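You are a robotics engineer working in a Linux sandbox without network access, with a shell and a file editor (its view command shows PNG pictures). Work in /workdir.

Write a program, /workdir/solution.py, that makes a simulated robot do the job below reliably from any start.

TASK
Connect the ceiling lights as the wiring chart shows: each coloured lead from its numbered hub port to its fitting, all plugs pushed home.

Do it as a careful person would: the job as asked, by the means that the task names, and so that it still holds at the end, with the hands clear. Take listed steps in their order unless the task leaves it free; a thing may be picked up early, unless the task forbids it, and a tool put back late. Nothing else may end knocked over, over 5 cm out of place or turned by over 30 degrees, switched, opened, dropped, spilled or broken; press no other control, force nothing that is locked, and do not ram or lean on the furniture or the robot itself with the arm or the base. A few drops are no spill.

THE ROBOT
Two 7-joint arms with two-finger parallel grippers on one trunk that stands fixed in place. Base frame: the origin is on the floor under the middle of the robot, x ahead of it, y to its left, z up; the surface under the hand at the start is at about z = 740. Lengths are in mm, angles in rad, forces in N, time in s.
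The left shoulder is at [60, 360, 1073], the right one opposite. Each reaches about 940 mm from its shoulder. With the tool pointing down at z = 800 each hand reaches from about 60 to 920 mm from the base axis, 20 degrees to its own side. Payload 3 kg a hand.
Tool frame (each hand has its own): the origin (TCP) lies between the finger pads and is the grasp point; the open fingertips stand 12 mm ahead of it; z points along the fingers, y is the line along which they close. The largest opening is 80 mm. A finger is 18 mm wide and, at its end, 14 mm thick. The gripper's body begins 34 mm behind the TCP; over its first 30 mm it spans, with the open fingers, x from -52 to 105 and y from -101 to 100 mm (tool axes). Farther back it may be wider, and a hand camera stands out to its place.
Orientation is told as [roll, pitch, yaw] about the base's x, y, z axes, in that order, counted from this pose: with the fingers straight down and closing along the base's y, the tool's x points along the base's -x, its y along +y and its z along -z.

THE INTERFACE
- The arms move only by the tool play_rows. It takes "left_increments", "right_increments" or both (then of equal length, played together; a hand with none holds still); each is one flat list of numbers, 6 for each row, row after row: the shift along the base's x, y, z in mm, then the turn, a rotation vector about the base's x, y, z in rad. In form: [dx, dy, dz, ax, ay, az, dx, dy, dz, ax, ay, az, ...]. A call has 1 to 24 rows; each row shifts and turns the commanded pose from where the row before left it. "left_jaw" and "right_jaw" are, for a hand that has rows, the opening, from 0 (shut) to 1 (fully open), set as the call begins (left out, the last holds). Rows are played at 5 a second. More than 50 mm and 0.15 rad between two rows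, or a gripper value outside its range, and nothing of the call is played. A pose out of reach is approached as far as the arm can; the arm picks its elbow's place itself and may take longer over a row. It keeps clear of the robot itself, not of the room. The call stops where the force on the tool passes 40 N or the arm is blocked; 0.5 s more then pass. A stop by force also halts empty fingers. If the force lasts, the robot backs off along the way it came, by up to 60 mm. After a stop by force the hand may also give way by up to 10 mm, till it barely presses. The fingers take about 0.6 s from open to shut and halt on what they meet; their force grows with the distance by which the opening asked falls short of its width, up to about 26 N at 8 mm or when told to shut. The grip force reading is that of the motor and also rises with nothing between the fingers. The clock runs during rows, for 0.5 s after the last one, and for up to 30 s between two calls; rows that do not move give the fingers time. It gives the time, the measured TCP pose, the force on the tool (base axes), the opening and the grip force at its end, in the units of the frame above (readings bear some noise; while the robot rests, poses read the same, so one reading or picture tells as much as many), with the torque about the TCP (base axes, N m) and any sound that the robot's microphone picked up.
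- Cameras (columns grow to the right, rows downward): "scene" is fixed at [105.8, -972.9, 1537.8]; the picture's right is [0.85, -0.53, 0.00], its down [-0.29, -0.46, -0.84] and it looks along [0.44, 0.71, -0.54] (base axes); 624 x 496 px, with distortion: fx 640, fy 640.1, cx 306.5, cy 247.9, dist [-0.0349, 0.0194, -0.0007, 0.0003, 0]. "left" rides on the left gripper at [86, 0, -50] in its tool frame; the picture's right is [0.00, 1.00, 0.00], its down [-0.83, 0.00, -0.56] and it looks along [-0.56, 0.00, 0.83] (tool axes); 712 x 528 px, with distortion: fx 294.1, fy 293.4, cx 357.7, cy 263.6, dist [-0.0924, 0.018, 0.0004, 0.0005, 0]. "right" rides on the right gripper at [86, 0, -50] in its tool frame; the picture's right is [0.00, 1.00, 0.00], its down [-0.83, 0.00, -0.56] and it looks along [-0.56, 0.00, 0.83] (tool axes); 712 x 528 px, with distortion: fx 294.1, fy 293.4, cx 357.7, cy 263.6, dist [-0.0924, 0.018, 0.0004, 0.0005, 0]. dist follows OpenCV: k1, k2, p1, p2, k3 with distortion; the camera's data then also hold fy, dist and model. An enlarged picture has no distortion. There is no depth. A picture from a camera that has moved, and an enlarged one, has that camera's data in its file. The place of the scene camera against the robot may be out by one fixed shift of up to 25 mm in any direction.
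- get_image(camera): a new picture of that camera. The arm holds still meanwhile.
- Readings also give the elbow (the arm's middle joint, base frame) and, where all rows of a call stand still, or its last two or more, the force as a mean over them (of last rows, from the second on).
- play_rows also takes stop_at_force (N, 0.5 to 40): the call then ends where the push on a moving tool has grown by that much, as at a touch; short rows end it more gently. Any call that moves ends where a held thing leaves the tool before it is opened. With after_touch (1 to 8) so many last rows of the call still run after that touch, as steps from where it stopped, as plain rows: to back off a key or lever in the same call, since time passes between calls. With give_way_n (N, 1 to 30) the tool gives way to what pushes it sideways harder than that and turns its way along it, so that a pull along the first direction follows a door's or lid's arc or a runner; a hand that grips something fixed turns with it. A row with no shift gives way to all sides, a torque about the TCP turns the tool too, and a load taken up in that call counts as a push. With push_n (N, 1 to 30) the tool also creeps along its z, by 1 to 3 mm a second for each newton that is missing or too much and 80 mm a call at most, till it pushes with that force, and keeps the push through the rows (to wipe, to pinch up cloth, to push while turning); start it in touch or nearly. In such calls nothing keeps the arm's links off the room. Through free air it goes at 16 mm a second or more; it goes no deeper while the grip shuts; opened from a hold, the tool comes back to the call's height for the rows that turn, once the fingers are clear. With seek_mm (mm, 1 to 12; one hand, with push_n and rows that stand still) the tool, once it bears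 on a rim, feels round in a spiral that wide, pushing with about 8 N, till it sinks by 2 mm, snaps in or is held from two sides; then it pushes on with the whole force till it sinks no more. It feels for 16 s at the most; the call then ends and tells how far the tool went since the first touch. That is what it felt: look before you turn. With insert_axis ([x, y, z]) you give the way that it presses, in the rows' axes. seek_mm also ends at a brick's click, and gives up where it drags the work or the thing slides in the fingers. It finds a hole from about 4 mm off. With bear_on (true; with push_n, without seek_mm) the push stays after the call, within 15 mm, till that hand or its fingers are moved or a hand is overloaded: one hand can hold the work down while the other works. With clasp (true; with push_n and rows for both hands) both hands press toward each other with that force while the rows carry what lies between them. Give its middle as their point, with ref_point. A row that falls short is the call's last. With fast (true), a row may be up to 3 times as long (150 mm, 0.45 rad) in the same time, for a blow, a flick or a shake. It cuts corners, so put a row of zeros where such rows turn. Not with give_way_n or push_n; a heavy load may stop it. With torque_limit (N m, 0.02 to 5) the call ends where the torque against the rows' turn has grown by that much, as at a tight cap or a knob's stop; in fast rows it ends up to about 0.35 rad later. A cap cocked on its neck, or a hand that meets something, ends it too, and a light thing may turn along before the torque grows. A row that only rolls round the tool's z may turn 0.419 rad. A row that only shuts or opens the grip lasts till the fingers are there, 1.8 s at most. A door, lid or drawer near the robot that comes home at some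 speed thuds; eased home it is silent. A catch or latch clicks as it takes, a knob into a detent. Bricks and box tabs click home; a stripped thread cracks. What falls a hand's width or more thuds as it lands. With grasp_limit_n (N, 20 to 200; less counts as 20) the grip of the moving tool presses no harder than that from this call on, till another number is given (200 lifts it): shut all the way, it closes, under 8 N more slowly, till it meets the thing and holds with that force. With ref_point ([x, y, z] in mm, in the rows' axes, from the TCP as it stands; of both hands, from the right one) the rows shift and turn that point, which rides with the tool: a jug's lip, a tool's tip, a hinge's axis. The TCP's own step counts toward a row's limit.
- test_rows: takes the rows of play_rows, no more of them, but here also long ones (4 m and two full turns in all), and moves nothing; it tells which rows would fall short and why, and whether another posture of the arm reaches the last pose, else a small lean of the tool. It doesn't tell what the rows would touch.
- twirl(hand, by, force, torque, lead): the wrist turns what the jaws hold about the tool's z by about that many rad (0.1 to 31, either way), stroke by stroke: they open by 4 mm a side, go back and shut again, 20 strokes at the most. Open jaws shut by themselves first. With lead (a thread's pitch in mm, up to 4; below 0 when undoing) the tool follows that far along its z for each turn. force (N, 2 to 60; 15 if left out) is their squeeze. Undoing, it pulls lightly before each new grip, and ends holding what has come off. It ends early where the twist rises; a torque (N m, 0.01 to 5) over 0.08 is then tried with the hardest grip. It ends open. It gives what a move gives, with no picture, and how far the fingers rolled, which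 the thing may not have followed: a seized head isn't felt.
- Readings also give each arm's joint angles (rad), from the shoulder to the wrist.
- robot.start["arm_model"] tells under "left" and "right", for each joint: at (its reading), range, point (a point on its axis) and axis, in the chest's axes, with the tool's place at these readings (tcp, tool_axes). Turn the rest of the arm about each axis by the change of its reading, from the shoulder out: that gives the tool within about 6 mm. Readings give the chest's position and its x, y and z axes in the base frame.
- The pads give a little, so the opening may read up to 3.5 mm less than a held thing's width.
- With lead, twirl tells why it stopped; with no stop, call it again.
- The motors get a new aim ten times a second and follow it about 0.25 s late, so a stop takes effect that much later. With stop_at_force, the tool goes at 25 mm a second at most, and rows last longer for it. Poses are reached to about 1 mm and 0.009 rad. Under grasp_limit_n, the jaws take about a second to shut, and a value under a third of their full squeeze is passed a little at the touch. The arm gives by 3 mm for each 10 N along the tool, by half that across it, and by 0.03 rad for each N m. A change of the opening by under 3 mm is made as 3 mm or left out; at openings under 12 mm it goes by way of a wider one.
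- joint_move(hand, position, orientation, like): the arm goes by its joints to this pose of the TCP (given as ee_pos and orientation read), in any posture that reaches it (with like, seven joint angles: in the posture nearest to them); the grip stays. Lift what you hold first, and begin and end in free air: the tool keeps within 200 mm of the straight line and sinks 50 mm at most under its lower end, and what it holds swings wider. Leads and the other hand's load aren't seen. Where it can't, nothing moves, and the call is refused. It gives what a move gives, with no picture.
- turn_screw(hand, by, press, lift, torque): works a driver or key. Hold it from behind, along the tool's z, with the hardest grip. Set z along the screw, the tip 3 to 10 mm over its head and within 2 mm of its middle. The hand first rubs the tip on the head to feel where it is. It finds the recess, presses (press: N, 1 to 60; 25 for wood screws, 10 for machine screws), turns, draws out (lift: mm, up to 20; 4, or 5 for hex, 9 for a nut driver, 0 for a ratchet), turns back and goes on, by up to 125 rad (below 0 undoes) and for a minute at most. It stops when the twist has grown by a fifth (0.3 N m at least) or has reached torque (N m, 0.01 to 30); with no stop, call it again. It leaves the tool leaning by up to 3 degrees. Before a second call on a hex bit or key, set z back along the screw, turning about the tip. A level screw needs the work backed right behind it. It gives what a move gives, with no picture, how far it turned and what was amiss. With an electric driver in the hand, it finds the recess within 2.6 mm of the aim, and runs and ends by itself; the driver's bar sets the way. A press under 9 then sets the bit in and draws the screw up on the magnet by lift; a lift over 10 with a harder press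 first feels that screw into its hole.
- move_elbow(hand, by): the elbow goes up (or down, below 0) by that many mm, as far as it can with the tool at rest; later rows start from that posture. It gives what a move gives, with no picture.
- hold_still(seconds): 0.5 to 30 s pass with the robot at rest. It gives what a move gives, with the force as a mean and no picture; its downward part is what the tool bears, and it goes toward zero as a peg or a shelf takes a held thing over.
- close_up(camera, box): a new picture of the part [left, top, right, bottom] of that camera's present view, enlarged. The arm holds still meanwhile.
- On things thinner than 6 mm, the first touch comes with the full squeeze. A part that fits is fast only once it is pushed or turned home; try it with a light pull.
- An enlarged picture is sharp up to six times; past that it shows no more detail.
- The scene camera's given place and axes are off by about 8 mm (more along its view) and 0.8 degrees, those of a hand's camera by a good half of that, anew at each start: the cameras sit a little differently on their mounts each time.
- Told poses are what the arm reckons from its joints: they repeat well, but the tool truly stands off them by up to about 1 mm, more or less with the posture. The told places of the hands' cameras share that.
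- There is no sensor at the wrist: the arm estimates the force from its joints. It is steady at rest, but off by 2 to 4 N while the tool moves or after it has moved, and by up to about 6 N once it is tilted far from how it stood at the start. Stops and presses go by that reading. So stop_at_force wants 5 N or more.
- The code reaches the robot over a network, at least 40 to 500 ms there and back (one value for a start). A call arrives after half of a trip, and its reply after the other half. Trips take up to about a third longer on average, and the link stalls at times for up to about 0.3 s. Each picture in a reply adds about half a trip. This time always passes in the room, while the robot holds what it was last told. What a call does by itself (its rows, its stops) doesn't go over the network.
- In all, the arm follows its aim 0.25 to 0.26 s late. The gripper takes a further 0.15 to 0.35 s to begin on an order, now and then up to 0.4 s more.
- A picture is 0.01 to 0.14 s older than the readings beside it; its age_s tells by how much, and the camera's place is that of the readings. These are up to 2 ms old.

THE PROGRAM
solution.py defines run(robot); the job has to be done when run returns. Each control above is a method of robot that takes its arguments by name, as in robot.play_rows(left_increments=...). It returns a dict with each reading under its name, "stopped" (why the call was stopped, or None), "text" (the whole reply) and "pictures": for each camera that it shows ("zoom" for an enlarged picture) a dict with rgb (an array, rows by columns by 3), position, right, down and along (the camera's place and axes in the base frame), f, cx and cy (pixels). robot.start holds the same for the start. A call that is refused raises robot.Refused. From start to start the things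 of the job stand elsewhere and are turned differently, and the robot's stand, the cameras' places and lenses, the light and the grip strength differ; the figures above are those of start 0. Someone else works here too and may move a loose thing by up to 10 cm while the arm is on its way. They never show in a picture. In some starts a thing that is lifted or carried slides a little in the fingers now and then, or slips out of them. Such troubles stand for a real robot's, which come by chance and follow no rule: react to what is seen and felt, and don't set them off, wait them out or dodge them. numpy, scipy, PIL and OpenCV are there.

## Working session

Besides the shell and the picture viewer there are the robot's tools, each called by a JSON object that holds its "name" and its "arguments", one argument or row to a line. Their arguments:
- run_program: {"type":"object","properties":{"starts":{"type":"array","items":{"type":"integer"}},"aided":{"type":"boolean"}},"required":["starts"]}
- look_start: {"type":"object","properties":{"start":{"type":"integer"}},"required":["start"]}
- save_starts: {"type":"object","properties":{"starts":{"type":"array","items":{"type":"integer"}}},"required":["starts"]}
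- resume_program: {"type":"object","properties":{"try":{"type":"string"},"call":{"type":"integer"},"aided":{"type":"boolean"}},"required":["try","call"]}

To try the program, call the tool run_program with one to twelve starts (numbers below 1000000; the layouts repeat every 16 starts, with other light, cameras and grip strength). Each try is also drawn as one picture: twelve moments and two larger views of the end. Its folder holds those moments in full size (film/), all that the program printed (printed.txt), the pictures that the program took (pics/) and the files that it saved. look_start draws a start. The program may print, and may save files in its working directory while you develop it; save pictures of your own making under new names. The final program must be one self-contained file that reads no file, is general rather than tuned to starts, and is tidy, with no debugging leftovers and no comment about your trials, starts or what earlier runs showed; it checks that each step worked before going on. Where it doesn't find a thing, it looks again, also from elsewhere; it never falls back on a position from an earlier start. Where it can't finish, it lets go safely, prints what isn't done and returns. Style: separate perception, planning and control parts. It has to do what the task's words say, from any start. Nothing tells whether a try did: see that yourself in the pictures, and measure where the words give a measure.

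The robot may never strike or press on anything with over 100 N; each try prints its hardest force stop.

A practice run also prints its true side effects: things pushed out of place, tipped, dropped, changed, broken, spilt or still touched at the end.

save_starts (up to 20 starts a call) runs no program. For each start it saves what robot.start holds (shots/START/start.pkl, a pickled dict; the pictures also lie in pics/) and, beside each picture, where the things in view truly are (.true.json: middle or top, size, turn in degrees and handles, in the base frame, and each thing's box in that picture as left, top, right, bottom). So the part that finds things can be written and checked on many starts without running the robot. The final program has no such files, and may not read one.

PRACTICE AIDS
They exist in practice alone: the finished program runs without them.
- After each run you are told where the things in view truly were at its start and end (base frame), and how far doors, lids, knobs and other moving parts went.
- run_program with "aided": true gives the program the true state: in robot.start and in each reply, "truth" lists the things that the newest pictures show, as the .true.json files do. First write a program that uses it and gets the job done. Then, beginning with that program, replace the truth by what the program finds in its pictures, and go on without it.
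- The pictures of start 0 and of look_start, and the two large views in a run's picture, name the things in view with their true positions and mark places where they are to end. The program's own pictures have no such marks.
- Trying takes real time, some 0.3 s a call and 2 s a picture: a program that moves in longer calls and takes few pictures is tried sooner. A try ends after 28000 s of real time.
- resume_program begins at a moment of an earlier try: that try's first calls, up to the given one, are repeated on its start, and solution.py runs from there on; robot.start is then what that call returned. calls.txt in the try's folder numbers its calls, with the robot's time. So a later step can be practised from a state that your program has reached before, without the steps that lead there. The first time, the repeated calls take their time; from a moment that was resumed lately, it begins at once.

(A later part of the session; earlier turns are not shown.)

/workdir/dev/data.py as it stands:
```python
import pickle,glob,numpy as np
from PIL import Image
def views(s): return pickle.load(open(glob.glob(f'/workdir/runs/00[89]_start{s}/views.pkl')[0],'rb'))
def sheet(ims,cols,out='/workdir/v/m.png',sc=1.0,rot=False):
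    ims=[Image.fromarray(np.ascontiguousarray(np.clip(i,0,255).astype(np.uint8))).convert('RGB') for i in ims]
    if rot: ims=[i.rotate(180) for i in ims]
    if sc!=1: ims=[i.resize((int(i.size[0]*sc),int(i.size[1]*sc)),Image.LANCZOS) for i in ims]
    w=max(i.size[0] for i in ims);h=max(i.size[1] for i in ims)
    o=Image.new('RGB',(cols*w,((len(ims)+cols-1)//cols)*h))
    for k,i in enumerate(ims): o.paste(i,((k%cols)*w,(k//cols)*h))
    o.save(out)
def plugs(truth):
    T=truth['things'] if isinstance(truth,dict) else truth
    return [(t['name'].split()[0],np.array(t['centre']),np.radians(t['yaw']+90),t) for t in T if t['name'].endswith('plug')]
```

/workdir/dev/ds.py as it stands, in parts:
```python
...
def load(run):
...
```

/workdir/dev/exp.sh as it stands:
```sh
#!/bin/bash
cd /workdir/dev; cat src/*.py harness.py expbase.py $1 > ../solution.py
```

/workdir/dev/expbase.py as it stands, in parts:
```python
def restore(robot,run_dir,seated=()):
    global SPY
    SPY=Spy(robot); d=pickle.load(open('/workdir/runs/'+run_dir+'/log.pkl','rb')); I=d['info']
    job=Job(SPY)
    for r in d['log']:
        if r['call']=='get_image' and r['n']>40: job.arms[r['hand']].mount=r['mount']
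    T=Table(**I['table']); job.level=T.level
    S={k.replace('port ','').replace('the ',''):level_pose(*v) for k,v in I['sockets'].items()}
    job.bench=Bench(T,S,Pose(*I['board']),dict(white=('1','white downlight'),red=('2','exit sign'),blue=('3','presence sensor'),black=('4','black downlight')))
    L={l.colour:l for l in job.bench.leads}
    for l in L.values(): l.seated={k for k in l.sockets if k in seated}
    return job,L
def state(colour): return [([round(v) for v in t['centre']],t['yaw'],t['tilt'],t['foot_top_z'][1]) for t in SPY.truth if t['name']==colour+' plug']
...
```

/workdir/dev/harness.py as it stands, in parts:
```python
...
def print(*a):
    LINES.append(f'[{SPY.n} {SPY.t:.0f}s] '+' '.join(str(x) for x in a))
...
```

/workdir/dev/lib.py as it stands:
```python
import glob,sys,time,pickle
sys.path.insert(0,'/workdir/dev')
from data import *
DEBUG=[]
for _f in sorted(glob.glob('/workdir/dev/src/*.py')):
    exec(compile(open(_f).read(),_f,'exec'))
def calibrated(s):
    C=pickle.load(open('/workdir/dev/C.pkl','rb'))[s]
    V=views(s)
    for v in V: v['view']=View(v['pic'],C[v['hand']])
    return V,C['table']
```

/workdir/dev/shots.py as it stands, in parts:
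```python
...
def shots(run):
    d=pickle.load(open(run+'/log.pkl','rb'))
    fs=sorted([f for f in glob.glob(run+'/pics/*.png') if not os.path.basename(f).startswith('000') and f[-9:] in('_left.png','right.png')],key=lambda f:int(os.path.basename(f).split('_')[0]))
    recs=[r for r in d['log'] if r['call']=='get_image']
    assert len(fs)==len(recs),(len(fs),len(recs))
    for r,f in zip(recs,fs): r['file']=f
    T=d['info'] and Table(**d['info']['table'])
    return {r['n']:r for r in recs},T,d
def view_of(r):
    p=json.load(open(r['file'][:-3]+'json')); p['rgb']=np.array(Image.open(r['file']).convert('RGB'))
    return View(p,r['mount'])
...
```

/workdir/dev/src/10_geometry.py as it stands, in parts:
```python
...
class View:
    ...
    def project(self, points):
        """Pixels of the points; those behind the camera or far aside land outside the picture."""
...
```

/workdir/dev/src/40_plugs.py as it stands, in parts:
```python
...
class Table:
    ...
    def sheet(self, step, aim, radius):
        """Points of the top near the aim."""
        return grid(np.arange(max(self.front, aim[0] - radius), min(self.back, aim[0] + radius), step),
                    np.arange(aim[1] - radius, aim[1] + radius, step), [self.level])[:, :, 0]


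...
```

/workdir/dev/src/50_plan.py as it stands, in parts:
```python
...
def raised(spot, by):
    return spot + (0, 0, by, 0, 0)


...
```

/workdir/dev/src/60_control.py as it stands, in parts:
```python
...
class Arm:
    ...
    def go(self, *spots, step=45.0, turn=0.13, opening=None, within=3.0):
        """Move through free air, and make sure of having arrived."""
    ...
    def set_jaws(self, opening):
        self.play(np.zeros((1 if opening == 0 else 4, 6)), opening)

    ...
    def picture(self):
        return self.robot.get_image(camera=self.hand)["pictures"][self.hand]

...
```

```bash
cd /workdir; cat runs/019_start33/lines.txt | cut -c1-200 | sed -n 1,90p; ls runs/019_start33 | head; cat dev/shots.py dev/showlog.py dev/evp.py
```

```text
[35 56s] gather black [679.6, -4.79, 770.18, 0.0, 0.0] [-37.   1.]
[45 76s] gather black [735.92, -2.43, 770.18, 0.0, 0.0] [-61.  -1.]
[56 99s] carry black to [652. -29. 750.]
[72 141s] gather white [703.76, -139.31, 770.18, 0.0, 0.0] [-23. -14.]
[81 157s] carry white to [652. 191. 750.]
[99 204s] carry black to [ 653. -194.  750.]
[115 239s] gather blue [725.74, 304.97, 772.31, 0.0, 0.3] [-20.  13.]
[124 254s] gather blue [717.53, 369.5, 770.18, 0.0, 0.0] [-12. -13.]
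[133 269s] carry blue to [652. -84. 750.]
[150 308s] gather red [747.14, -369.18, 772.31, 0.0, 0.3] [-24.  -7.]
[159 322s] gather red [725.16, -308.61, 772.31, 0.0, 0.3] [-12. -32.]
[168 338s] carry red to [652.  81. 750.]
[184 375s]    !! red [655.  66. 749.] 0.76 ([5.9, -1.0, -6.8], -3, 107)
[184 375s] free red [649.1, 59.33, 770.18, 0.0, 0.0] [  3. -26.]
[194 396s]    !! red [651.  40. 749.] 0.8 ([2.7, -0.8, -6.8], -4, 107)
[194 396s] insert red the exit sign [638.57, 98.29, 758.9, -3.15, -0.45]
[204 416s]    inhand fit ([-0.7, 0.7, -0.4], 2) 1.73 true ([-0.8, 1.0, -0.6], 0)
[207 423s]    gap 2.7 0 -2.4 snap
[214 435s]    !! red [643.  32. 749.] 0.84 ([3.1, 0.0, -6.8], 5, 107)
[214 435s] insert red port 2 [633.95, 43.91, 758.9, -4.06, -0.45]
[224 456s]    inhand fit ([-4.5, 0.6, 15.9], -27) 1.41 true ([-2.6, 0.5, 19.7], -31)
[229 477s]    gap 15.0 1 15.0  0 14.9 
[229 477s]    no snap
[232 480s]    inhand fit ([3.2, -0.4, 3.5], -4) 1.7 true ([3.0, 0.1, 3.2], -6)
[232 480s] Plugging in the red lead: the plug has tipped too far in the fingers
[240 495s]    !! red [699.  25. 749.] 0.73 ([-0.8, 3.4, -4.8], -90, 90)
[240 495s] free red [699.31, 31.94, 770.18, 0.0, 0.0] [-26.   1.]
[249 510s]    !! red [675.  26. 749.] 0.67 ([-0.1, 3.6, -4.8], -46, 90)
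[249 510s] insert red port 2 [674.98, 40.63, 758.9, 2.07, -0.45]
[257 527s] Plugging in the red lead: the fingers closed to 17 mm
[261 535s]    !! red [675.  19. 749.] 0.67 ([3.3, -1.5, -4.8], -51, 90)
[261 535s] free red [674.93, 25.96, 770.18, 0.0, 0.0] [-26.  -1.]
[273 560s]    !! red [648.  20. 749.] 0.72 ([0.0, 0.1, -4.8], -31, 90)
[273 560s] insert red port 2 [647.9, 35.06, 758.9, 1.58, -0.45]
[281 577s] Plugging in the red lead: the fingers closed to 17 mm
[284 582s]    !! red [647.  19. 749.] 0.78 ([3.0, -0.9, -4.8], -36, 90)
[284 582s] free red [647.37, 25.64, 770.18, 0.0, 0.0] [-26.   1.]
[294 602s]    !! red [620.  22. 749.] 0.71 ([-0.4, -0.1, -4.8], -25, 90)
[294 602s] insert red port 2 [621.04, 36.79, 758.9, 1.48, -0.45]
[302 620s] Plugging in the red lead: the fingers closed to 17 mm
[305 624s]    !! red [618.  27. 749.] 0.72 ([2.2, 3.6, -4.8], -35, 90)
[305 624s] free red [619.57, 32.94, 770.18, 0.0, 0.0] [-25.   5.]
[319 654s]    !! red [591.  28. 749.] 0.72 ([-0.0, -0.5, -4.8], -26, 90)
[319 654s] insert red port 2 [594.01, 43.15, 758.9, 1.37, -0.45]
[327 670s] Plugging in the red lead: the fingers closed to 17 mm
[330 676s]    !! red [589.  29. 749.] 0.74 ([2.4, -1.4, -4.8], -27, 90)
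[330 676s] free red [591.04, 34.85, 770.18, 0.0, 0.0] [ 13. -22.]
[340 698s]    !! red [601.  10. 749.] 0.77 ([1.2, -1.6, -4.8], -45, 90)
[340 698s] insert red port 2 [606.19, 24.52, 758.9, 1.48, -0.45]
[349 716s] Plugging in the red lead: the fingers closed to 17 mm
[352 721s]    !! red [603.  14. 749.] 0.78 ([2.6, -1.5, -4.8], -28, 90)
[352 721s] free red [603.97, 20.84, 770.18, 0.0, 0.0] [ 31. -22.]
[362 743s]    !! red [632.  -3. 749.] 0.83 ([2.1, -0.9, -4.8], -60, 90)
[362 743s] insert red port 2 [636.02, 11.54, 758.9, 1.3, -0.45]
[370 760s] Plugging in the red lead: the fingers closed to 17 mm
[373 764s]    !! red [630.   3. 749.] 0.68 ([2.6, 4.3, -4.8], -57, 90)
[373 764s] free red [631.79, 9.45, 770.18, 0.0, 0.0] [-17. -19.]
[383 784s] free blue [646.82, -104.2, 770.18, 0.0, 0.0] [ -0. -26.]
[393 805s] insert blue the presence sensor [639.86, -124.28, 758.9, 3.14, -0.45]
[403 824s]    inhand fit ([-0.6, -0.5, -0.5], 2) 1.77 true ([-1.6, 0.1, -0.8], 0)
[406 831s]    gap 6.5 0 -1.6 snap
[413 842s] insert blue port 3 [634.78, -100.25, 758.9, 3.65, -0.45]
[423 861s]    inhand fit ([-0.2, -0.3, 0.6], 3) 1.81 true ([-1.6, 0.0, -0.0], 1)
[426 873s]    gap 9.6 1 -1.7 snap
[433 886s]    !! red [615.  -5. 749.] 0.74 ([3.0, 8.6, -4.8], 138, 90)
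[433 886s] free white [649.65, 169.12, 770.18, 0.0, 0.0] [  2. -26.]
[442 900s]    !! red [615.  -7. 749.] 0.75 ([2.8, 7.1, -4.8], 101, 90)
[442 900s] insert white port 1 [645.4, 150.83, 758.9, -3.18, -0.45]
[452 917s]    inhand fit ([-0.8, 0.2, -1.0], 5) 1.92 true ([-0.5, 0.5, -0.6], 0)
[455 926s]    gap 11.7 1 -1.6 snap
[461 936s] insert white the white downlight [720.77, 195.54, 758.9, -2.88, -0.45]
[471 952s]    inhand fit ([0.2, 0.5, -0.6], 1) 1.91 true ([-0.0, 1.1, -0.1], 0)
[474 958s]    gap 6.6 0 -1.4 snap
[482 973s] free black [645.03, -173.88, 770.18, 1.57, 0.0] [-0. 26.]
[491 991s] insert black port 4 [636.9, -154.69, 758.9, 3.17, -0.45]
[501 1007s]    inhand fit ([-0.4, -0.1, -0.1], 0) 1.59 true ([-0.9, 0.3, 0.6], -1)
[504 1014s]    gap 5.0 0 -1.9 snap
[511 1026s] insert black the black downlight [713.22, -257.29, 758.9, 2.81, -0.45]
[521 1042s]    inhand fit ([-0.3, -0.4, -1.1], 4) 1.48 true ([-1.4, 0.1, -2.1], 5)
[525 1054s]    gap 11.1 1 5.0  0 4.5 
[525 1054s]    no snap
[528 1057s]    inhand fit ([-0.7, -0.1, -1.6], 4) 1.46 true ([-1.6, 0.5, -2.5], 5)
[531 1064s]    gap 6.6 0 -0.7 snap
[538 1076s] check the presence sensor 0.1
[540 1078s] check the black downlight -2.0
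[542 1079s] check port 4 -2.0
[544 1081s] check port 3 -1.7
[550 1088s] check port 2 None
[553 1095s] check port 1 0.1
[555 1097s] check the white downlight -0.3
calls.txt
film
film.png
lines.txt
log.pkl
pics
printed.txt
solution.py
from lib import *
import json,os
np.set_printoptions(precision=2,suppress=True,linewidth=200)
def shots(run):
    d=pickle.load(open(run+'/log.pkl','rb'))
    fs=sorted([f for f in glob.glob(run+'/pics/*.png') if not os.path.basename(f).startswith('000') and f[-9:] in('_left.png','right.png')],key=lambda f:int(os.path.basename(f).split('_')[0]))
    recs=[r for r in d['log'] if r['call']=='get_image']
    assert len(fs)==len(recs),(len(fs),len(recs))
    for r,f in zip(recs,fs): r['file']=f
    T=d['info'] and Table(**d['info']['table'])
    return {r['n']:r for r in recs},T,d
def view_of(r):
    p=json.load(open(r['file'][:-3]+'json')); p['rgb']=np.array(Image.open(r['file']).convert('RGB'))
    return View(p,r['mount'])
def draw(im,v,p,c,k=1):
    for box in (BODY,NOSE):
        P=(v.project(p.place(grid(*box.T).reshape(-1,3)))+0.5)*k-0.5
        for i in range(8):
            for b in (1,2,4):
                if i<i^b and (i&1 or b==1): cv2.line(im,tuple((P[i]*16).astype(int)),tuple((P[i^b]*16).astype(int)),c,1,cv2.LINE_AA,4)
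if __name__=='__main__':
    S,T,d=shots(sys.argv[1]); ns=[]
    for a in sys.argv[2:]:
        lo,hi=(a.split('-')*2)[:2]; ns+=[n for n in S if int(lo)<=n<=int(hi)]
    ims=[]
    for n in ns:
        im=np.ascontiguousarray(view_of(S[n]).rgb[::-1,::-1]); cv2.putText(im,str(n),(8,40),0,1.3,(0,255,255),3); ims.append(im)
    c=2 if len(ims)<=4 else 3 if len(ims)<=9 else 4 if len(ims)<=20 else 5
    sheet(ims,c,sc={2:1,3:.75,4:.58,5:.47}[c])
import pickle,sys,numpy as np
d=pickle.load(open(sys.argv[1]+'/log.pkl','rb'))
rs=[tuple(map(int,a.split('-'))) for a in sys.argv[2:]]
for r in d['log']:
    if any(a<=r['n']<=b for a,b in rs):
        if r['call'] in('inhand','take_in'): continue
        if r['call']=='get_image':
            print(r['n'],'img',[(t['name'][:3],[round(v) for v in t['centre']],t['yaw'],t['tilt']) for t in r['truth'] or [] if 'plug' in t['name']]); continue
        print(r['n'],round(r['t'],1),r['call'][:4],{k:(round(v,2) if isinstance(v,float) else v) for k,v in r['args'].items() if k!='insert_axis'},r.get('ee_pos'),r.get('orientation'),'F',r.get('force'),r.get('opening'),r.get('gripper_force'),(r['stopped'] or '')[:110],r['heard'] or '',r.get('short') or '')
from pc import *
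import multiprocessing as mp, lib
from evh import delta
cv2.setNumThreads(1)
def one(i):
    e=IDX[i]; b=bench_of(e); L=Look(vw(e),b.table,aim(e)); out=[]
    for c,p in tr(e):
        if seated(p) or np.linalg.norm((p.origin-aim(e))[:2])>(80 if e['kind']=='look' else 45): continue
        pitched=abs(p.axes[2,0])>.07 or p.origin[2]>751.5
        if not pitched and i%8: continue
        t=level_pose((*p.origin[:2],b.table.level+9),p.heading)
        f,s=L.refit(c,t)
        g,s2=max((L.fit(L.likeness,c,f@Pose(abs(pi)*25*UP,turned('y',pi)),(2.5,1,2,0,.08,.03),9,.8) for pi in (0,-.25,.2)),key=lambda a:a[1])
        out.append((e['run'],e['n'],e['kind'],c,pitched,delta(t,p),s,err(f,p),s2,delta(p,g)))
    return out
ids=[i for i,e in enumerate(IDX) if e['kind']!='held' and not(e['run']=='012_start17' and e['n']>200)]
with mp.Pool(2) as P: R=sum(P.map(one,ids,4),[])
for r in R:
    if r[4]: print(*r[:4],'z,pitch',r[5][2:].round(),'level',round(r[6],2),r[7].round(1),'free',round(r[8],2),r[9].round(1))
for k in('look','hover'):
    X=np.array([[r[8]-r[6],*r[9]] for r in R if not r[4] and r[2]==k]); print(k,len(X),'gain',np.percentile(X[:,0],[50,90,100]),'mean',X[:,1:].mean(0),'sd',X[:,1:].std(0),abs(X[:,1:]).max(0))
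```

```bash
cd /workdir; python dev/showlog.py runs/019_start33 210-240 | cut -c1-260; cd dev; python shots.py ../runs/019_start33 184-240
```

```text
210 427.6 play {} [743.6, 295.4, 826.3] [-0.002, 0.44, 3.138] F [0.2, -0.8, 0.2] 36.0 0.1   
211 428.5 play {} [743.4, 295.3, 879.1] [-0.002, 0.44, 3.14] F [0.0, -1.4, -1.3] 36.0 0.1   
212 433.1 play {'left_jaw': 1.0} [653.3, 91.1, 892.2] [0.005, 0.169, -0.623] F [0.4, 1.4, -0.4] 79.9 0.1   
213 434.9 play {'left_jaw': 1.0} [631.0, 40.0, 895.0] [0.009, 0.103, 0.005] F [0.4, 0.8, -1.1] 79.9 0.0   
214 img [('whi', [656, 176, 749], -85.0, 90), ('whi', [652, 206, 749], -94.0, 90), ('red', [640, 32, 756], -147.0, 107), ('red', [761, 297, 770], -90.0, 89), ('blu', [653, -98, 750], -88.0, 88), ('blu', [654, -69, 749], -91.0, 90), ('bla', [652, -207, 749], -8
215 434.9 test {} None None F None None None   
216 442.0 play {'left_jaw': 1.0} [632.7, 41.8, 884.4] [-0.01, 0.321, -2.545] F [-0.1, -0.4, 0.6] 79.9 0.1   
217 445.4 play {'left_jaw': 1.0} [634.4, 43.4, 832.9] [-0.005, 0.447, 2.222] F [1.2, 0.2, 1.0] 79.9 0.0   
218 img [('whi', [656, 176, 749], -85.0, 90), ('whi', [652, 206, 749], -94.0, 90), ('red', [640, 32, 756], -147.0, 107), ('red', [761, 297, 770], -90.0, 89), ('blu', [653, -98, 750], -88.0, 88), ('blu', [654, -69, 749], -91.0, 90), ('bla', [652, -207, 749], -8
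219 447.3 play {'left_jaw': np.float64(0.49)} [631.9, 44.9, 796.5] [0.001, 0.447, 2.157] F [1.7, -0.7, 1.1] 39.4 0.1   
220 449.8 play {'stop_at_force': 9} [631.7, 45.3, 758.8] [-0.004, 0.454, 2.156] F [-0.5, -1.0, 2.2] 39.4 0.2   
221 451.0 play {'left_jaw': 0.0} [631.7, 45.3, 758.9] [-0.004, 0.454, 2.156] F [-0.4, -0.9, 2.1] 27.9 43.3   
222 452.2 play {} [631.1, 44.8, 794.3] [-0.004, 0.454, 2.156] F [1.3, -0.4, -0.9] 27.9 43.0   
223 455.6 play {} [700.6, 23.4, 781.1] [0.007, 0.445, -3.134] F [-0.7, 0.6, -0.2] 27.9 42.9   
224 img [('whi', [656, 176, 749], -85.0, 90), ('whi', [652, 206, 749], -94.0, 90), ('red', [713, 24, 791], -87.0, 121), ('red', [761, 297, 770], -90.0, 90), ('blu', [653, -98, 750], -88.0, 88), ('blu', [654, -69, 749], -91.0, 90), ('bla', [652, -207, 749], -89
225 459.1 play {} [729.1, 25.3, 770.2] [-0.002, -0.023, -3.138] F [-1.2, 1.4, -0.5] 27.9 43.0   
226 459.9 play {} [729.5, 24.0, 769.8] [-0.002, -0.021, -3.138] F [-0.9, 1.7, -0.6] 27.9 43.2   
227 461.4 play {'stop_at_force': 6} [733.4, 23.5, 769.5] [0.005, -0.024, -3.138] F [-0.6, 0.6, 0.1] 27.5 43.1 stopped in row 4 (left hand): the force on the tool changed by as much as was asked; the commanded pose now li  
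228 474.4 play {'push_n': 20, 'seek_mm': 5} [733.4, 30.9, 777.6] [0.018, -0.035, -3.141] F [-10.1, 3.5, -1.6] 27.5 42.8   
229 476.9 play {'push_n': 25} [733.5, 30.6, 777.4] [0.018, -0.035, -3.141] F [-24.8, 5.9, 1.5] 27.5 42.8   
230 478.7 play {} [711.7, 24.8, 772.7] [0.007, -0.021, 3.141] F [0.4, -0.1, -0.3] 27.5 43.1   
231 479.7 play {} [702.8, 24.2, 770.0] [-0.004, -0.025, -3.133] F [1.3, -0.3, -0.2] 27.5 43.1   
232 img [('whi', [656, 176, 749], -85.0, 90), ('whi', [652, 206, 749], -94.0, 90), ('red', [718, 25, 774], -89.0, 96), ('red', [761, 297, 770], -89.0, 90), ('blu', [653, -98, 750], -88.0, 88), ('blu', [654, -69, 749], -91.0, 90), ('bla', [652, -207, 749], -89.
233 481.5 play {} [679.4, 24.1, 770.8] [0.005, -0.019, -3.137] F [0.8, 0.1, -1.3] 27.5 43.0   
234 482.2 play {} [679.2, 24.0, 770.5] [0.005, -0.021, -3.137] F [1.0, -0.1, -1.0] 27.5 42.5   
235 484.2 play {'stop_at_force': 6} [679.1, 23.7, 755.1] [-0.005, -0.016, -3.136] F [-0.3, 0.2, 1.8] 27.5 43.0   
236 485.8 play {'left_jaw': 0.49} [679.5, 23.6, 754.8] [-0.007, -0.012, -3.135] F [-0.2, 0.4, 3.0] 39.4 0.4   
237 487.7 play {} [679.5, 23.9, 879.1] [0.0, -0.019, -3.136] F [-0.5, 0.8, -1.7] 39.4 0.1   
238 492.3 play {'left_jaw': 1.0} [691.0, 17.4, 888.9] [0.001, 0.056, -0.574] F [-0.4, 0.5, -0.2] 79.6 0.0  thud 
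239 495.1 play {'left_jaw': 1.0} [696.6, 14.4, 894.3] [0.0, 0.094, 0.702] F [1.0, 0.6, -2.0] 79.6 0.1   
240 img [('whi', [656, 176, 749], -85.0, 90), ('whi', [652, 206, 749], -94.0, 90), ('red', [700, 22, 754], -91.0, 90), ('red', [761, 297, 770], -89.0, 90), ('blu', [653, -98, 750], -88.0, 88), ('blu', [654, -69, 749], -91.0, 90), ('bla', [652, -207, 749], -89.
```

View /workdir/v/m.png

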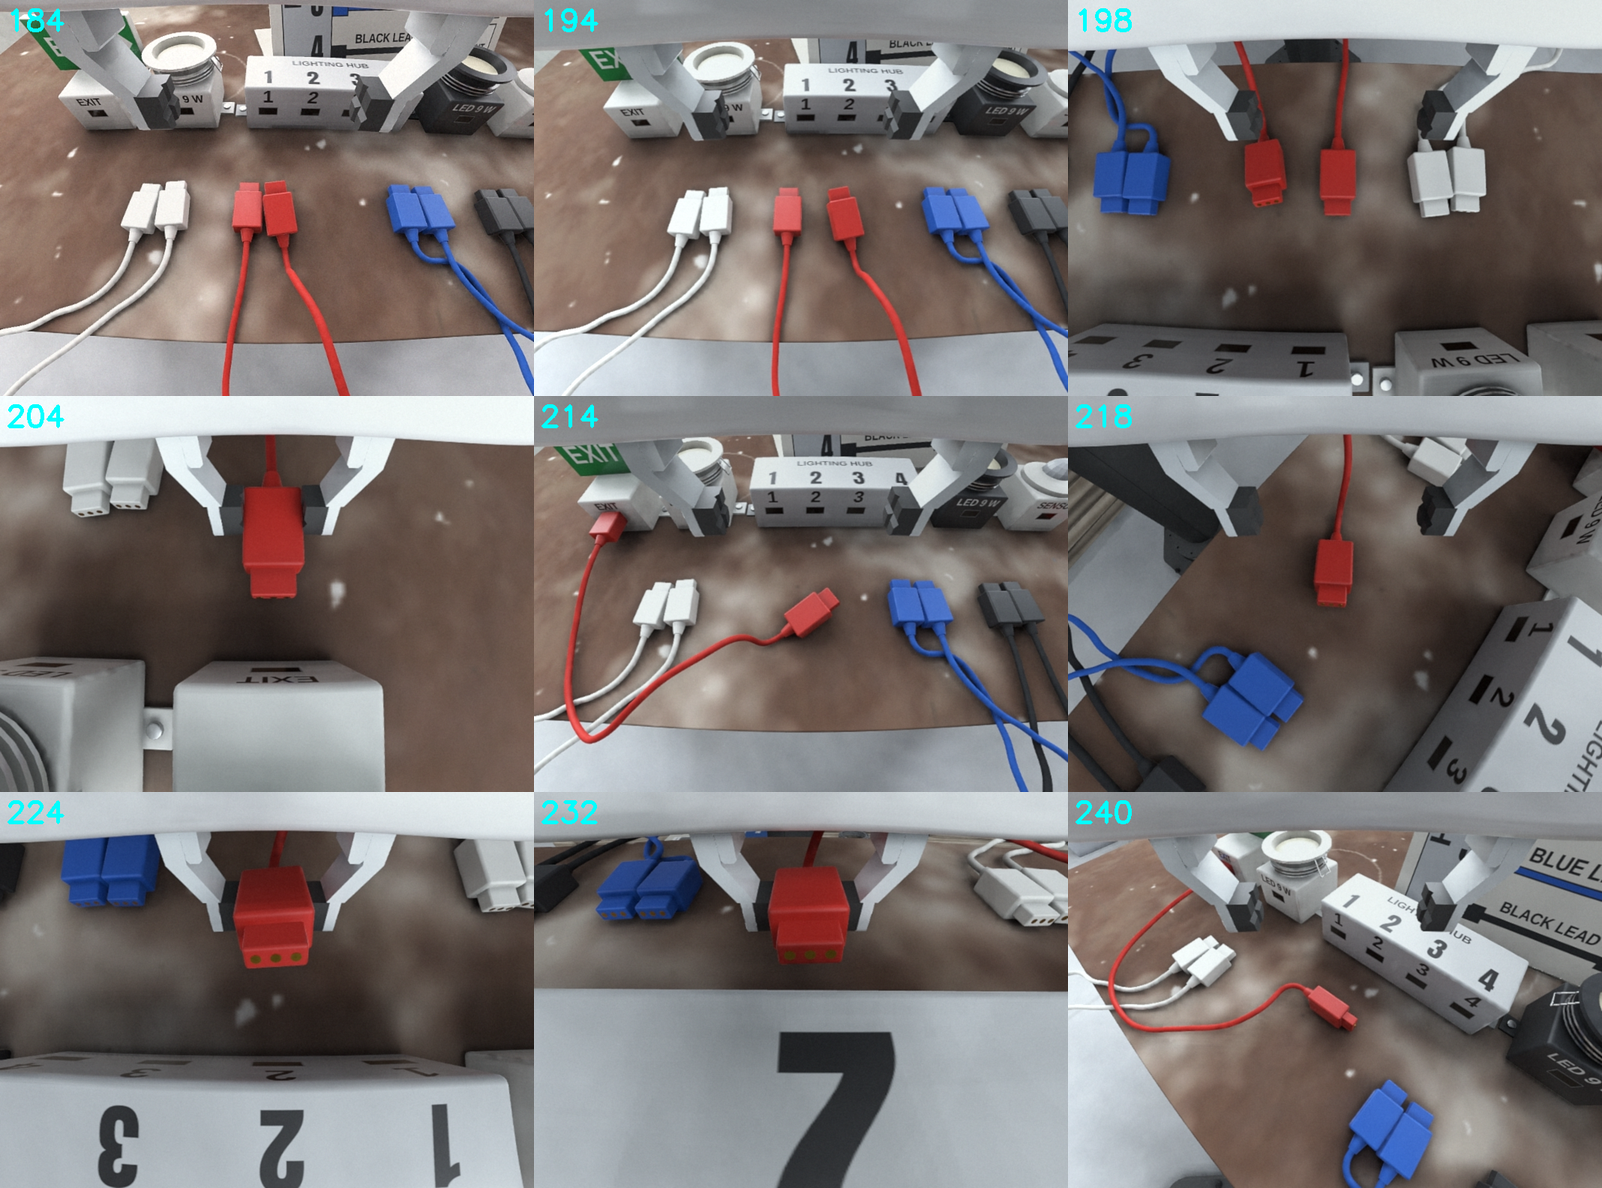

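```bash
cd /workdir/dev; cat lib.py pc.py; cat > t1.py <<'E'
from shots import *
S,T,d=shots('../runs/019_start33')
ims=[]
for n in S:
    if 213<n<380 and n not in(224,232):
        r=S[n]; v=view_of(r)
        t=[t for t in r['truth'] if t['name']=='red plug' and t['centre'][0]<750]
        if not t: continue
        c=v.project(np.array(t[0]['centre'],float)); 
        im=cv2.getRectSubPix(v.rgb,(130,130),tuple(float(x) for x in c)); im=cv2.resize(im,None,fx=2.4,fy=2.4,interpolation=cv2.INTER_CUBIC)
        cv2.putText(im,str(n),(4,20),0,.7,(0,255,255),2); ims.append(im)
sheet(ims[:20],5,sc=1)
print(t[0])
E
python t1.py
```

```text
import glob,sys,time,pickle
sys.path.insert(0,'/workdir/dev')
from data import *
DEBUG=[]
for _f in sorted(glob.glob('/workdir/dev/src/*.py')):
    exec(compile(open(_f).read(),_f,'exec'))
def calibrated(s):
    C=pickle.load(open('/workdir/dev/C.pkl','rb'))[s]
    V=views(s)
    for v in V: v['view']=View(v['pic'],C[v['hand']])
    return V,C['table']
from lib import *
import json,os
from shots import draw
np.set_printoptions(precision=2,suppress=True,linewidth=200)
IDX=pickle.load(open('/tmp/pc/index.pkl','rb'))
CAST=pickle.load(open('/tmp/pc/casts.pkl','rb'))
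def vw(e): return View(pickle.load(open(e['file'],'rb')),e['mount'],CAST[e['run'],e['hand']])
def tr(e): return [(c,Pose(o,a)) for c,o,a in e['truth']]
def seated(p): return abs(p.origin[2]-770.5)<3 and p.origin[0]>750
def aim(e): return e['aim'] if e['aim'] is not None else np.r_[e['tcp'][0][:2],e['table']['level']]
def get(run,n): return next(e for e in IDX if e['run'].endswith(str(run)) and e['n']==n)
def bench_of(e):
    I=e['info']; so={k.replace('port ','').replace('the ',''):level_pose(*v) for k,v in I['sockets'].items()}
    b=Bench(Table(**I['table']),so,Pose(*I['board']),{'white':('1','white downlight'),'red':('2','exit sign'),'blue':('3','presence sensor'),'black':('4','black downlight')})
    for l in b.leads:
        for k,s in l.sockets.items():
            if any(c==l.colour and np.linalg.norm(p.origin-home_pose(s).origin)<4 for c,p in tr(e)): l.seated.add(k)
    return b
def err(p,t):
    d=t.inverse()@p; return np.r_[d.origin[:2],np.degrees(wrapped(p.heading-t.heading))]
{'name': 'red plug', 'centre': [627.0, -1.0, 754.0], 'size': [28.0, 18.0, 53.0], 'yaw': -142.0, 'tilt': 90, 'foot_top_z': [740.0, 768.0]}
```

View /workdir/v/m.png

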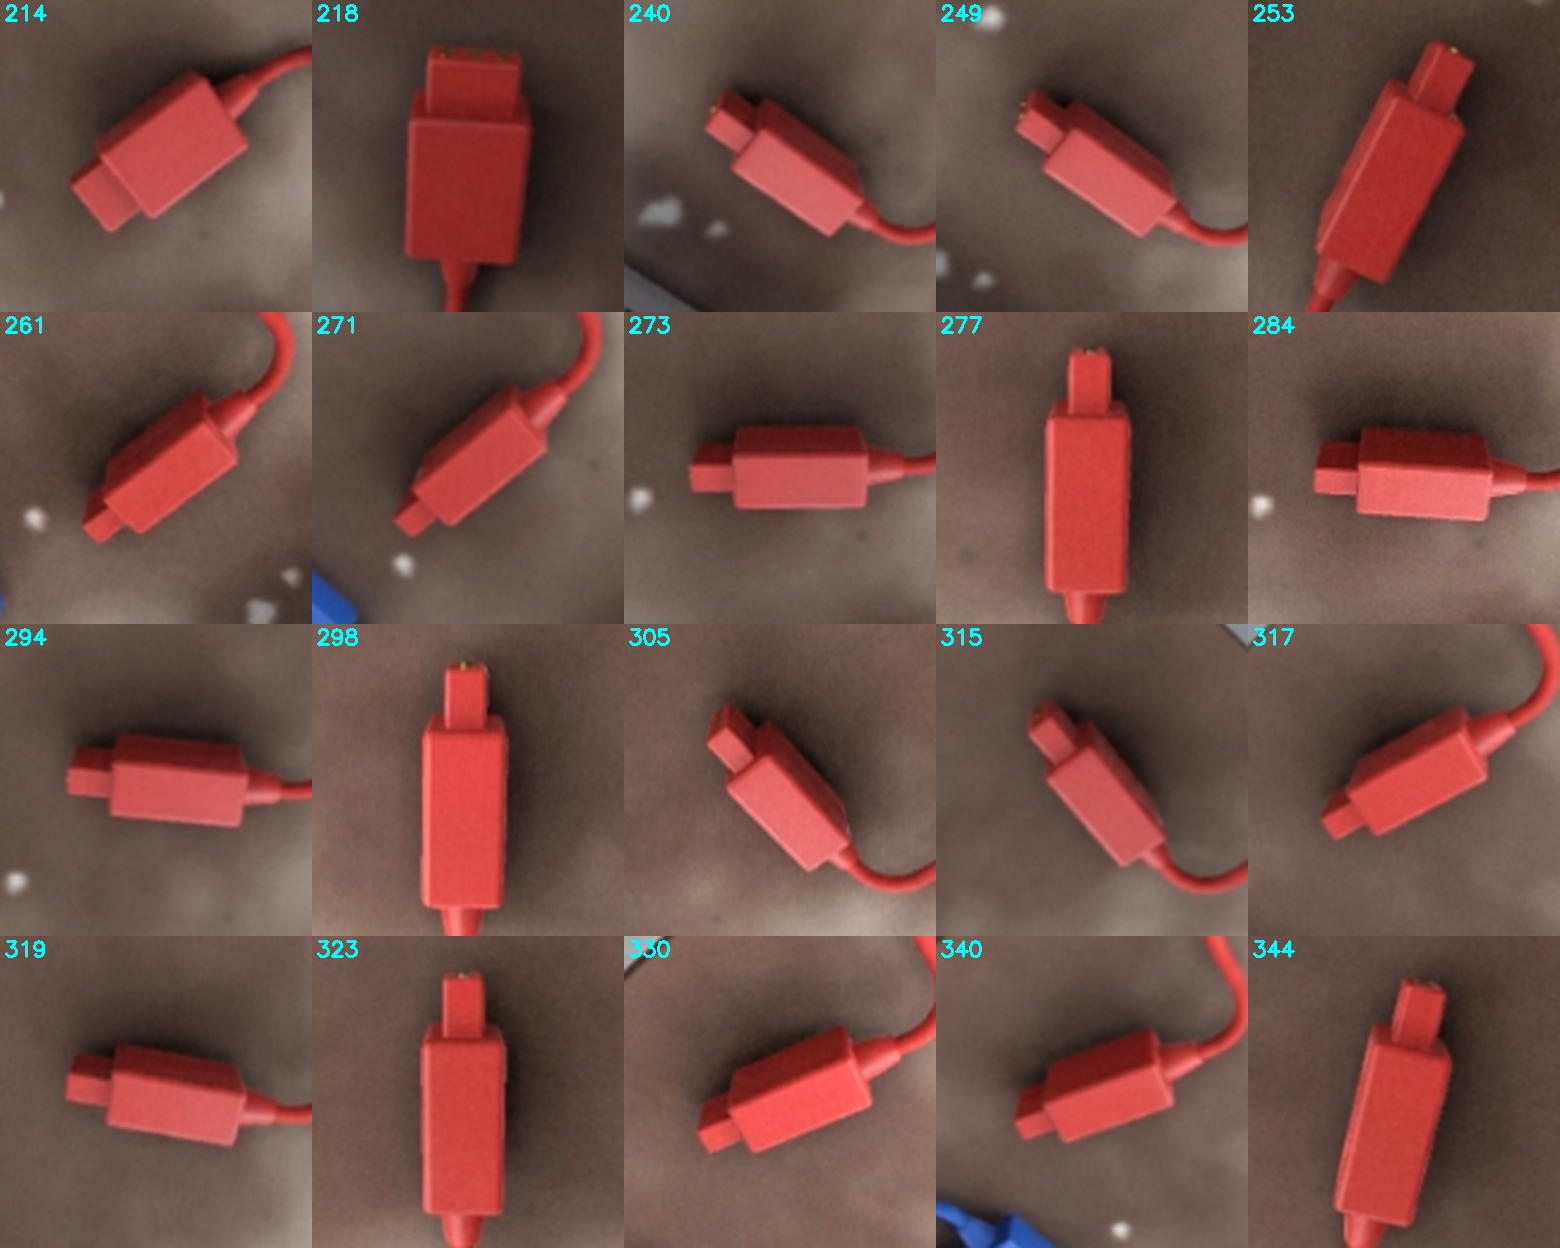

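```bash
cd /workdir/dev; sed -i "s/job.arms\[r\['hand'\]\].mount=r\['mount'\]/job.arms[r['hand']].mount=r['mount']; job.arms[r['hand']].cast=r['cast']/" expbase.py
cat > e.py <<'E'
def experiment(robot):
    job,L=restore(robot,'019_start33',{'the exit sign'})
    job.active='left'; arm=job.arms['left']; arm.spot[3]=-4.06
    def st(t):
        arm.picture(); print(t,[s for s in state('red') if s[0][0]<750],arm.spot.round(2).tolist(),arm.opening)
    st('hover')
    spot=np.array([631.7,45.3,758.8,-4.127,-0.45])
    arm.go(raised(spot,38),opening=39.4); st('38')
    arm.go(raised(spot,15),step=4.); st('15')
    arm.go(raised(spot,7),step=4.); st('7')
    arm.go(spot,step=4.); st('0')
    SPY.get_image(camera='scene') if 0 else None
    arm.set_jaws(0); st('shut')
    arm.go(raised(spot,35),step=15.); st('up')
E
./exp.sh e.py; sed -n 215,220p ../runs/019_start33/calls.txt | cut -c1-120
```

```text
215 437.4 s test_rows
216 442.0 s play_rows
217 445.4 s play_rows
218 445.5 s get_image
219 447.3 s play_rows
220 449.8 s play_rows
```

{"name": "resume_program", "arguments": {
  "try": "019_start33",
  "call": 217,
  "aided": true
}}

```text
start 33: the program ran to its end; ended at 454 s after 13 calls; force stops 0; side effects: pl red lead a is still touched; pl red lead is still touched; picture: runs/020_start33/film.png
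truly, at the start (base frame, mm): white lead middle [677.0, -289.0, 744.0]; white plug middle [694.0, -136.0, 749.0], turned 31.0 degrees; white plug middle [645.0, -166.0, 749.0], turned 32.0 degrees; red lead middle [843.0, -299.0, 785.0]; red plug middle [716.0, -315.0, 749.0], turned 109.0 degrees; red plug middle [735.0, -369.0, 749.0], turned 109.0 degrees; blue lead middle [842.0, 385.0, 744.0]; blue plug middle [716.0, 363.0, 749.0], turned 89.0 degrees; blue plug middle [715.0, 305.0, 749.0], turned 89.0 degrees; black lead middle [705.0, 142.0, 744.0]; black plug middle [678.0, -10.0, 749.0], turned -179.0 degrees; black plug middle [736.0, -9.0, 749.0], turned -179.0 degrees
truly, at the end (base frame, mm): white lead middle [535.0, 259.0, 742.0]; white plug middle [656.0, 176.0, 749.0], turned -85.0 degrees; red lead middle [589.0, 216.0, 776.0]; red plug middle [638.0, 37.0, 803.0], turned -144.0 degrees; red plug middle [761.0, 297.0, 770.0], turned -90.0 degrees; blue lead middle [530.0, -140.0, 744.0]; blue plug middle [653.0, -98.0, 750.0], turned -88.0 degrees; blue plug middle [654.0, -69.0, 749.0], turned -91.0 degrees; black lead middle [501.0, -194.0, 734.0]; black plug middle [652.0, -207.0, 749.0], turned -89.0 degrees; black plug middle [650.0, -179.0, 749.0], turned -91.0 degrees; wiring chart middle [1008.0, -119.0, 873.0], turned -78.0 degrees
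[1 0s] hover [([640, 32, 756], -147.0, 107, 773.0)] [634.5, 43.4, 832.7, -4.06, -0.45] 79.9
[3 447s] 38 [([640, 32, 756], -147.0, 107, 773.0)] [631.2, 45.4, 796.6, -4.13, -0.45] 39.8
[5 449s] 15 [([639, 31, 756], -148.0, 107, 773.0)] [632.0, 45.3, 774.6, -4.12, -0.45] 39.8
[7 450s] 7 [([635, 32, 764], -149.0, 116, 785.0)] [631.6, 45.5, 765.2, -4.13, -0.45] 39.8
[9 451s] 0 [([633, 33, 768], -149.0, 121, 791.0)] [631.5, 45.2, 758.8, -4.13, -0.45] 39.8
[11 452s] shut [([638, 36, 768], -144.0, 121, 790.0)] [631.5, 45.2, 758.9, -4.13, -0.45] 27.9
[13 454s] up [([638, 36, 803], -144.0, 122, 825.0)] [632.0, 45.3, 793.9, -4.13, -0.45] 27.9
```

```bash
cd /workdir; ls runs | tr '\n' ' '; cat > dev/t2.py <<'E'
import pickle,glob,numpy as np,collections
for f in sorted(glob.glob('/workdir/runs/*/log.pkl'),key=lambda f:(int(f.split('start')[1].split('/')[0])%16,f)):
    try: d=pickle.load(open(f,'rb'))
    except Exception as e: continue
    log=d['log'] if isinstance(d,dict) else d
    if len(log)<200: continue
    C=collections.Counter(); H=[]
    for r in log:
        if r.get('call')=='get_image' and r.get('truth'):
            for t in r['truth']:
                if t['name'].endswith('plug'):
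                    c=t['centre']; held='pose' in r and np.linalg.norm(np.array(c)-r['pose'][0])<30
                    if held:
                        if abs(t['tilt']-90)>5: H.append((t['name'][:3],t['tilt']-90,round(c[2]-r['pose'][0][2])))
                    elif not(c[0]>750 and abs(c[2]-770)<3) and (abs(t['tilt']-90)>5 or c[2]>752): C[t['name'][:3],round((t['tilt']-90)/5)*5,round((c[2]-749)/3)*3]+=1
    s=int(f.split('start')[1].split('/')[0]); print(s%16,f.split('/')[3],dict(C.most_common(4)),'held',H)
E
python dev/t2.py
```

```text
002_start0 003_start0 004_start0 005_start0 006_start0 007_start1 007_start10 007_start13 007_start3 008_start0 008_start1 008_start2 008_start3 008_start4 008_start5 008_start6 008_start7 009_start10 009_start11 009_start12 009_start13 009_start14 009_start15 009_start8 009_start9 010_start0 011_start0 012_start16 012_start17 012_start18 012_start19 012_start20 012_start21 013_start22 013_start23 013_start24 013_start25 013_start26 013_start27 013_start28 013_start29 013_start30 013_start31 014_start25 015_start25 016_start25 017_start17 018_start17 018_start23 018_start25 018_start26 019_start26 019_start31 019_start32 019_start33 020_start33 0 011_start0 {} held []
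0 012_start16 {} held [('whi', 21, -11), ('whi', 18, -11)]
0 019_start32 {} held []
1 012_start17 {('red', 0, 6): 111, ('red', 5, 9): 9, ('red', 15, 6): 7, ('red', 5, 3): 2} held []
1 018_start17 {('red', 15, 6): 6} held [('red', 26, 3)]
1 019_start33 {('red', 0, 6): 97, ('red', 15, 6): 6, ('red', 5, 3): 2} held [('red', 31, 10), ('red', 6, 4)]
2 012_start18 {} held []
3 012_start19 {} held []
4 012_start20 {} held [('bla', 18, -13), ('bla', 11, -15)]
5 012_start21 {} held []
6 013_start22 {('blu', -10, 3): 4} held [('blu', 8, -9), ('blu', -10, -8)]
7 013_start23 {} held []
7 018_start23 {('red', -5, 0): 2} held []
8 013_start24 {} held []
9 013_start25 {} held []
9 018_start25 {} held [('bla', -6, -13)]
10 013_start26 {} held []
10 018_start26 {} held []
10 019_start26 {} held [('red', 13, -12), ('blu', -6, -11)]
11 013_start27 {} held []
12 013_start28 {} held []
13 013_start29 {} held []
14 013_start30 {} held []
15 019_start31 {} held []
```

```bash
cd /workdir/dev; cat ds.py cache.py casts.py ev.py evh.py sub.py; ls /tmp/pc | wc -l; grep -h cpu ../runs/019*/printed.txt
```

```text
"""dataset of aided pictures"""
from shots import *
import functools
@functools.lru_cache(None)
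def load(run):
    S,T,d=shots('/workdir/runs/'+run)
    if not d['info']: return []
    log=d['log']; out=[]
    for i,r in enumerate(log):
        if r['call']!='get_image' or r['n']<=36 or r.get('truth') is None: continue
        nxt=log[i+1] if i+1<len(log) else {}
        kind={'take_in':'look','inhand':'held'}.get(nxt.get('call'),'hover')
        out.append(dict(run=run,n=r['n'],kind=kind,rec=r,next=nxt,table=T,info=d['info']))
    return out
def tpose(t):
    return Pose(np.array(t['centre'],float),turned('yz',[-np.radians(t['tilt']-90),np.radians(t['yaw']+90)]))
def truths(e): return [(t['name'].split()[0],tpose(t),t) for t in e['rec']['truth'] if t['name'].endswith('plug')]
def is_seated(p): return abs(p.origin[2]-770.5)<3 and p.origin[0]>750
RUNS=[os.path.basename(p) for p in sorted(glob.glob('/workdir/runs/01[238]_start*')+glob.glob('/workdir/runs/0[2-9]?_start*')) if os.path.exists(p+'/log.pkl')]
if __name__=='__main__':
    from collections import Counter
    for r in RUNS:
        try: print(r,Counter(e['kind'] for e in load(r)))
        except Exception as ex: print(r,repr(ex))
"""cache pictures as npy for fast experiments"""
from ds import *
out=[]
for run in RUNS:
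    for e in load(run):
        r=e['rec']; p=json.load(open(r['file'][:-3]+'json')); p['rgb']=np.array(Image.open(r['file']).convert('RGB'))
        os.makedirs('/tmp/pc',exist_ok=True); f=f"/tmp/pc/{run}_{e['n']}.pkl"
        if not os.path.exists(f): pickle.dump(p,open(f,'wb'))
        nx=e['next']
        out.append(dict(run=run,n=e['n'],kind=e['kind'],file=f,mount=r['mount'],tcp=r['pose'],hand=r['hand'],truth=[(c,p.origin,p.axes) for c,p,t in truths(e)],table=vars(e['table']),info=e['info'],
                        aim=nx.get('aim'),seated=nx.get('seated'),prior=nx.get('prior'),colour=nx.get('colour')))
pickle.dump(out,open('/tmp/pc/index.pkl','wb')); print(len(out))
from ds import *
C={}
for run in RUNS:
    S,T,d=shots('/workdir/runs/'+run)
    for h in HANDS:
        G=[]
        for n,r in S.items():
            if r['hand']==h and n<=36:
                t=np.log(view_of(r).rgb[-12:,200:-200].astype(np.float32)+8); g=np.median(t.reshape(-1,3),axis=0); G.append(g-g.mean())
        G=np.array(G); C[run,h]=np.median(G,0); print(run,h,len(G),(G[:,0]-G[:,2]).round(2),(G[:,0]+G[:,2]-2*G[:,1]).round(2)) if run[-1] in '79' else 0
pickle.dump(C,open('/tmp/pc/casts.pkl','wb'))
from pc import *
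import multiprocessing as mp
cv2.setNumThreads(1)
import lib; lib.SURE=0.4
def one(i):
    e=IDX[i]; b=bench_of(e); L=Look(vw(e),b.table,aim(e)); out=[]
    for l in b.leads:
        if len(l.seated)==2: continue
        T=[p for c,p in tr(e) if c==l.colour and not seated(p)]
        F=L.plugs(l.colour,190,b.screens()); hit=set()
        for p,sc in F:
            E=[err(p,t) for t in T]; k=[j for j,x in enumerate(E) if abs(x[:2]).max()<6 and abs(x[2])<12]
            hit|=set(k); out.append(dict(i=i,colour=l.colour,kind='true' if k else 'false',score=sc,pose=(p.origin,p.axes),err=E[k[0]] if k else None,d=np.linalg.norm((p.origin-aim(e))[:2]),pitch=T[k[0]].axes[2,0] if k else 0))
        for j,t in enumerate(T):
            if j not in hit: out.append(dict(i=i,colour=l.colour,kind='miss',score=0,pose=(t.origin,t.axes),d=np.linalg.norm((t.origin-aim(e))[:2]),pitch=t.axes[2,0]))
    return out
def report(R):
    for c in COLOURS:
        for lo,hi in((0,70),(70,170)):
            t=np.array([r['score'] for r in R if r['colour']==c and r['kind']!='false' and lo<=r['d']<hi and abs(r['pitch'])<.1])
            E=np.abs([r['err'] for r in R if r['colour']==c and r['kind']=='true' and lo<=r['d']<hi and abs(r['pitch'])<.1])
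            print(c,lo,hi,len(t),'true pct 0,1,3,10,50',np.percentile(t,[0,1,3,10,50]),'err50',np.median(E,0),'err99',np.percentile(E,99,axis=0))
        f=np.sort([r['score'] for r in R if r['colour']==c and r['kind']=='false'])[::-1]; print('   false',len(f),f[:12])
if __name__=='__main__':
    ids=[i for i,e in enumerate(IDX) if e['kind']=='look' and not(e['run']=='012_start17' and e['n']>200)][::int(sys.argv[1])]; t=time.time()
    with mp.Pool(2) as P: R=sum(P.map(one,ids,4),[])
    pickle.dump(R,open('/tmp/pc/ev.pkl','wb')); print(len(ids),time.time()-t); report(R)
from pc import *
import multiprocessing as mp, lib
cv2.setNumThreads(1)
def delta(a,b):
    d=a.inverse()@b; return np.r_[d.origin,np.degrees(Rotation.from_matrix(d.axes).as_rotvec()[1])]
def one(i):
    e=IDX[i]; L=Look(vw(e),Table(**e['table']),aim(e)); p=Pose(*e['prior']); c=e['colour']
    t=min((q for k,q in tr(e) if k==c),key=lambda q:np.linalg.norm(q.origin-p.origin))
    out=[]
    # also pretend the prior was wrong (as after a slip)
    for off in ((0,0,0),(5,-3,.25),(-5,6,-.35),(7,-10,.45)):
        q=p if not any(off) else t@Pose(np.array([off[0],0,off[1]],float),turned('y',off[2]))
        f,sc=L.held(c,q); tip=t.inverse().place(f.place((26.5,0,0)))-(26.5,0,0); out.append(np.r_[tip,delta(t,f)[3],sc,max(L.held(k,q)[1] for k in COLOURS if k!=c) if not any(off) else 0])
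    return i,c,np.array(out),delta(p,t)
if __name__=='__main__':
    ids=[i for i,e in enumerate(IDX) if e['kind']=='held' and e['run'][:3]>='018']; t=time.time()
    with mp.Pool(2) as P: R=P.map(one,ids,2)
    print(time.time()-t)
    for i,c,o,d in R:
        if len(sys.argv)>1 or abs(o[:,:3]).max()>2.5 or abs(o[:,3]).max()>6: print(IDX[i]['run'],IDX[i]['n'],c,'slip',d.round(),'tip err',o[:,[0,2,3]].round(1).tolist())
    for c in COLOURS:
        o=np.array([r[2] for r in R if r[1]==c]); print(c,len(o),'mean',o[:,0].mean(0),'sd',o[:,0].std(0),'worst',abs(o).max(0)[:,[2,3]].ravel(),'score',o[...,4].min(),o[...,5].max())
def sub(f,a,b):
    f='/workdir/dev/'+f; s=open(f).read(); assert s.count(a)==1,(f,s.count(a),a); open(f,'w').write(s.replace(a,b))
def cut(f,a,b,new):
    f='/workdir/dev/'+f; s=open(f).read(); i=s.index(a); j=s.index(b,i) if b else len(s); open(f,'w').write(s[:i]+new+s[j:])
1130
cpu 59 seated 8 troubles 0 ALL HOME
cpu 49 seated 8 troubles 0 ALL HOME
cpu 67 seated 8 troubles 1 ALL HOME
cpu 117 seated 7 troubles 17 BAD ['red port 2', 'blue the presence sensor']
```

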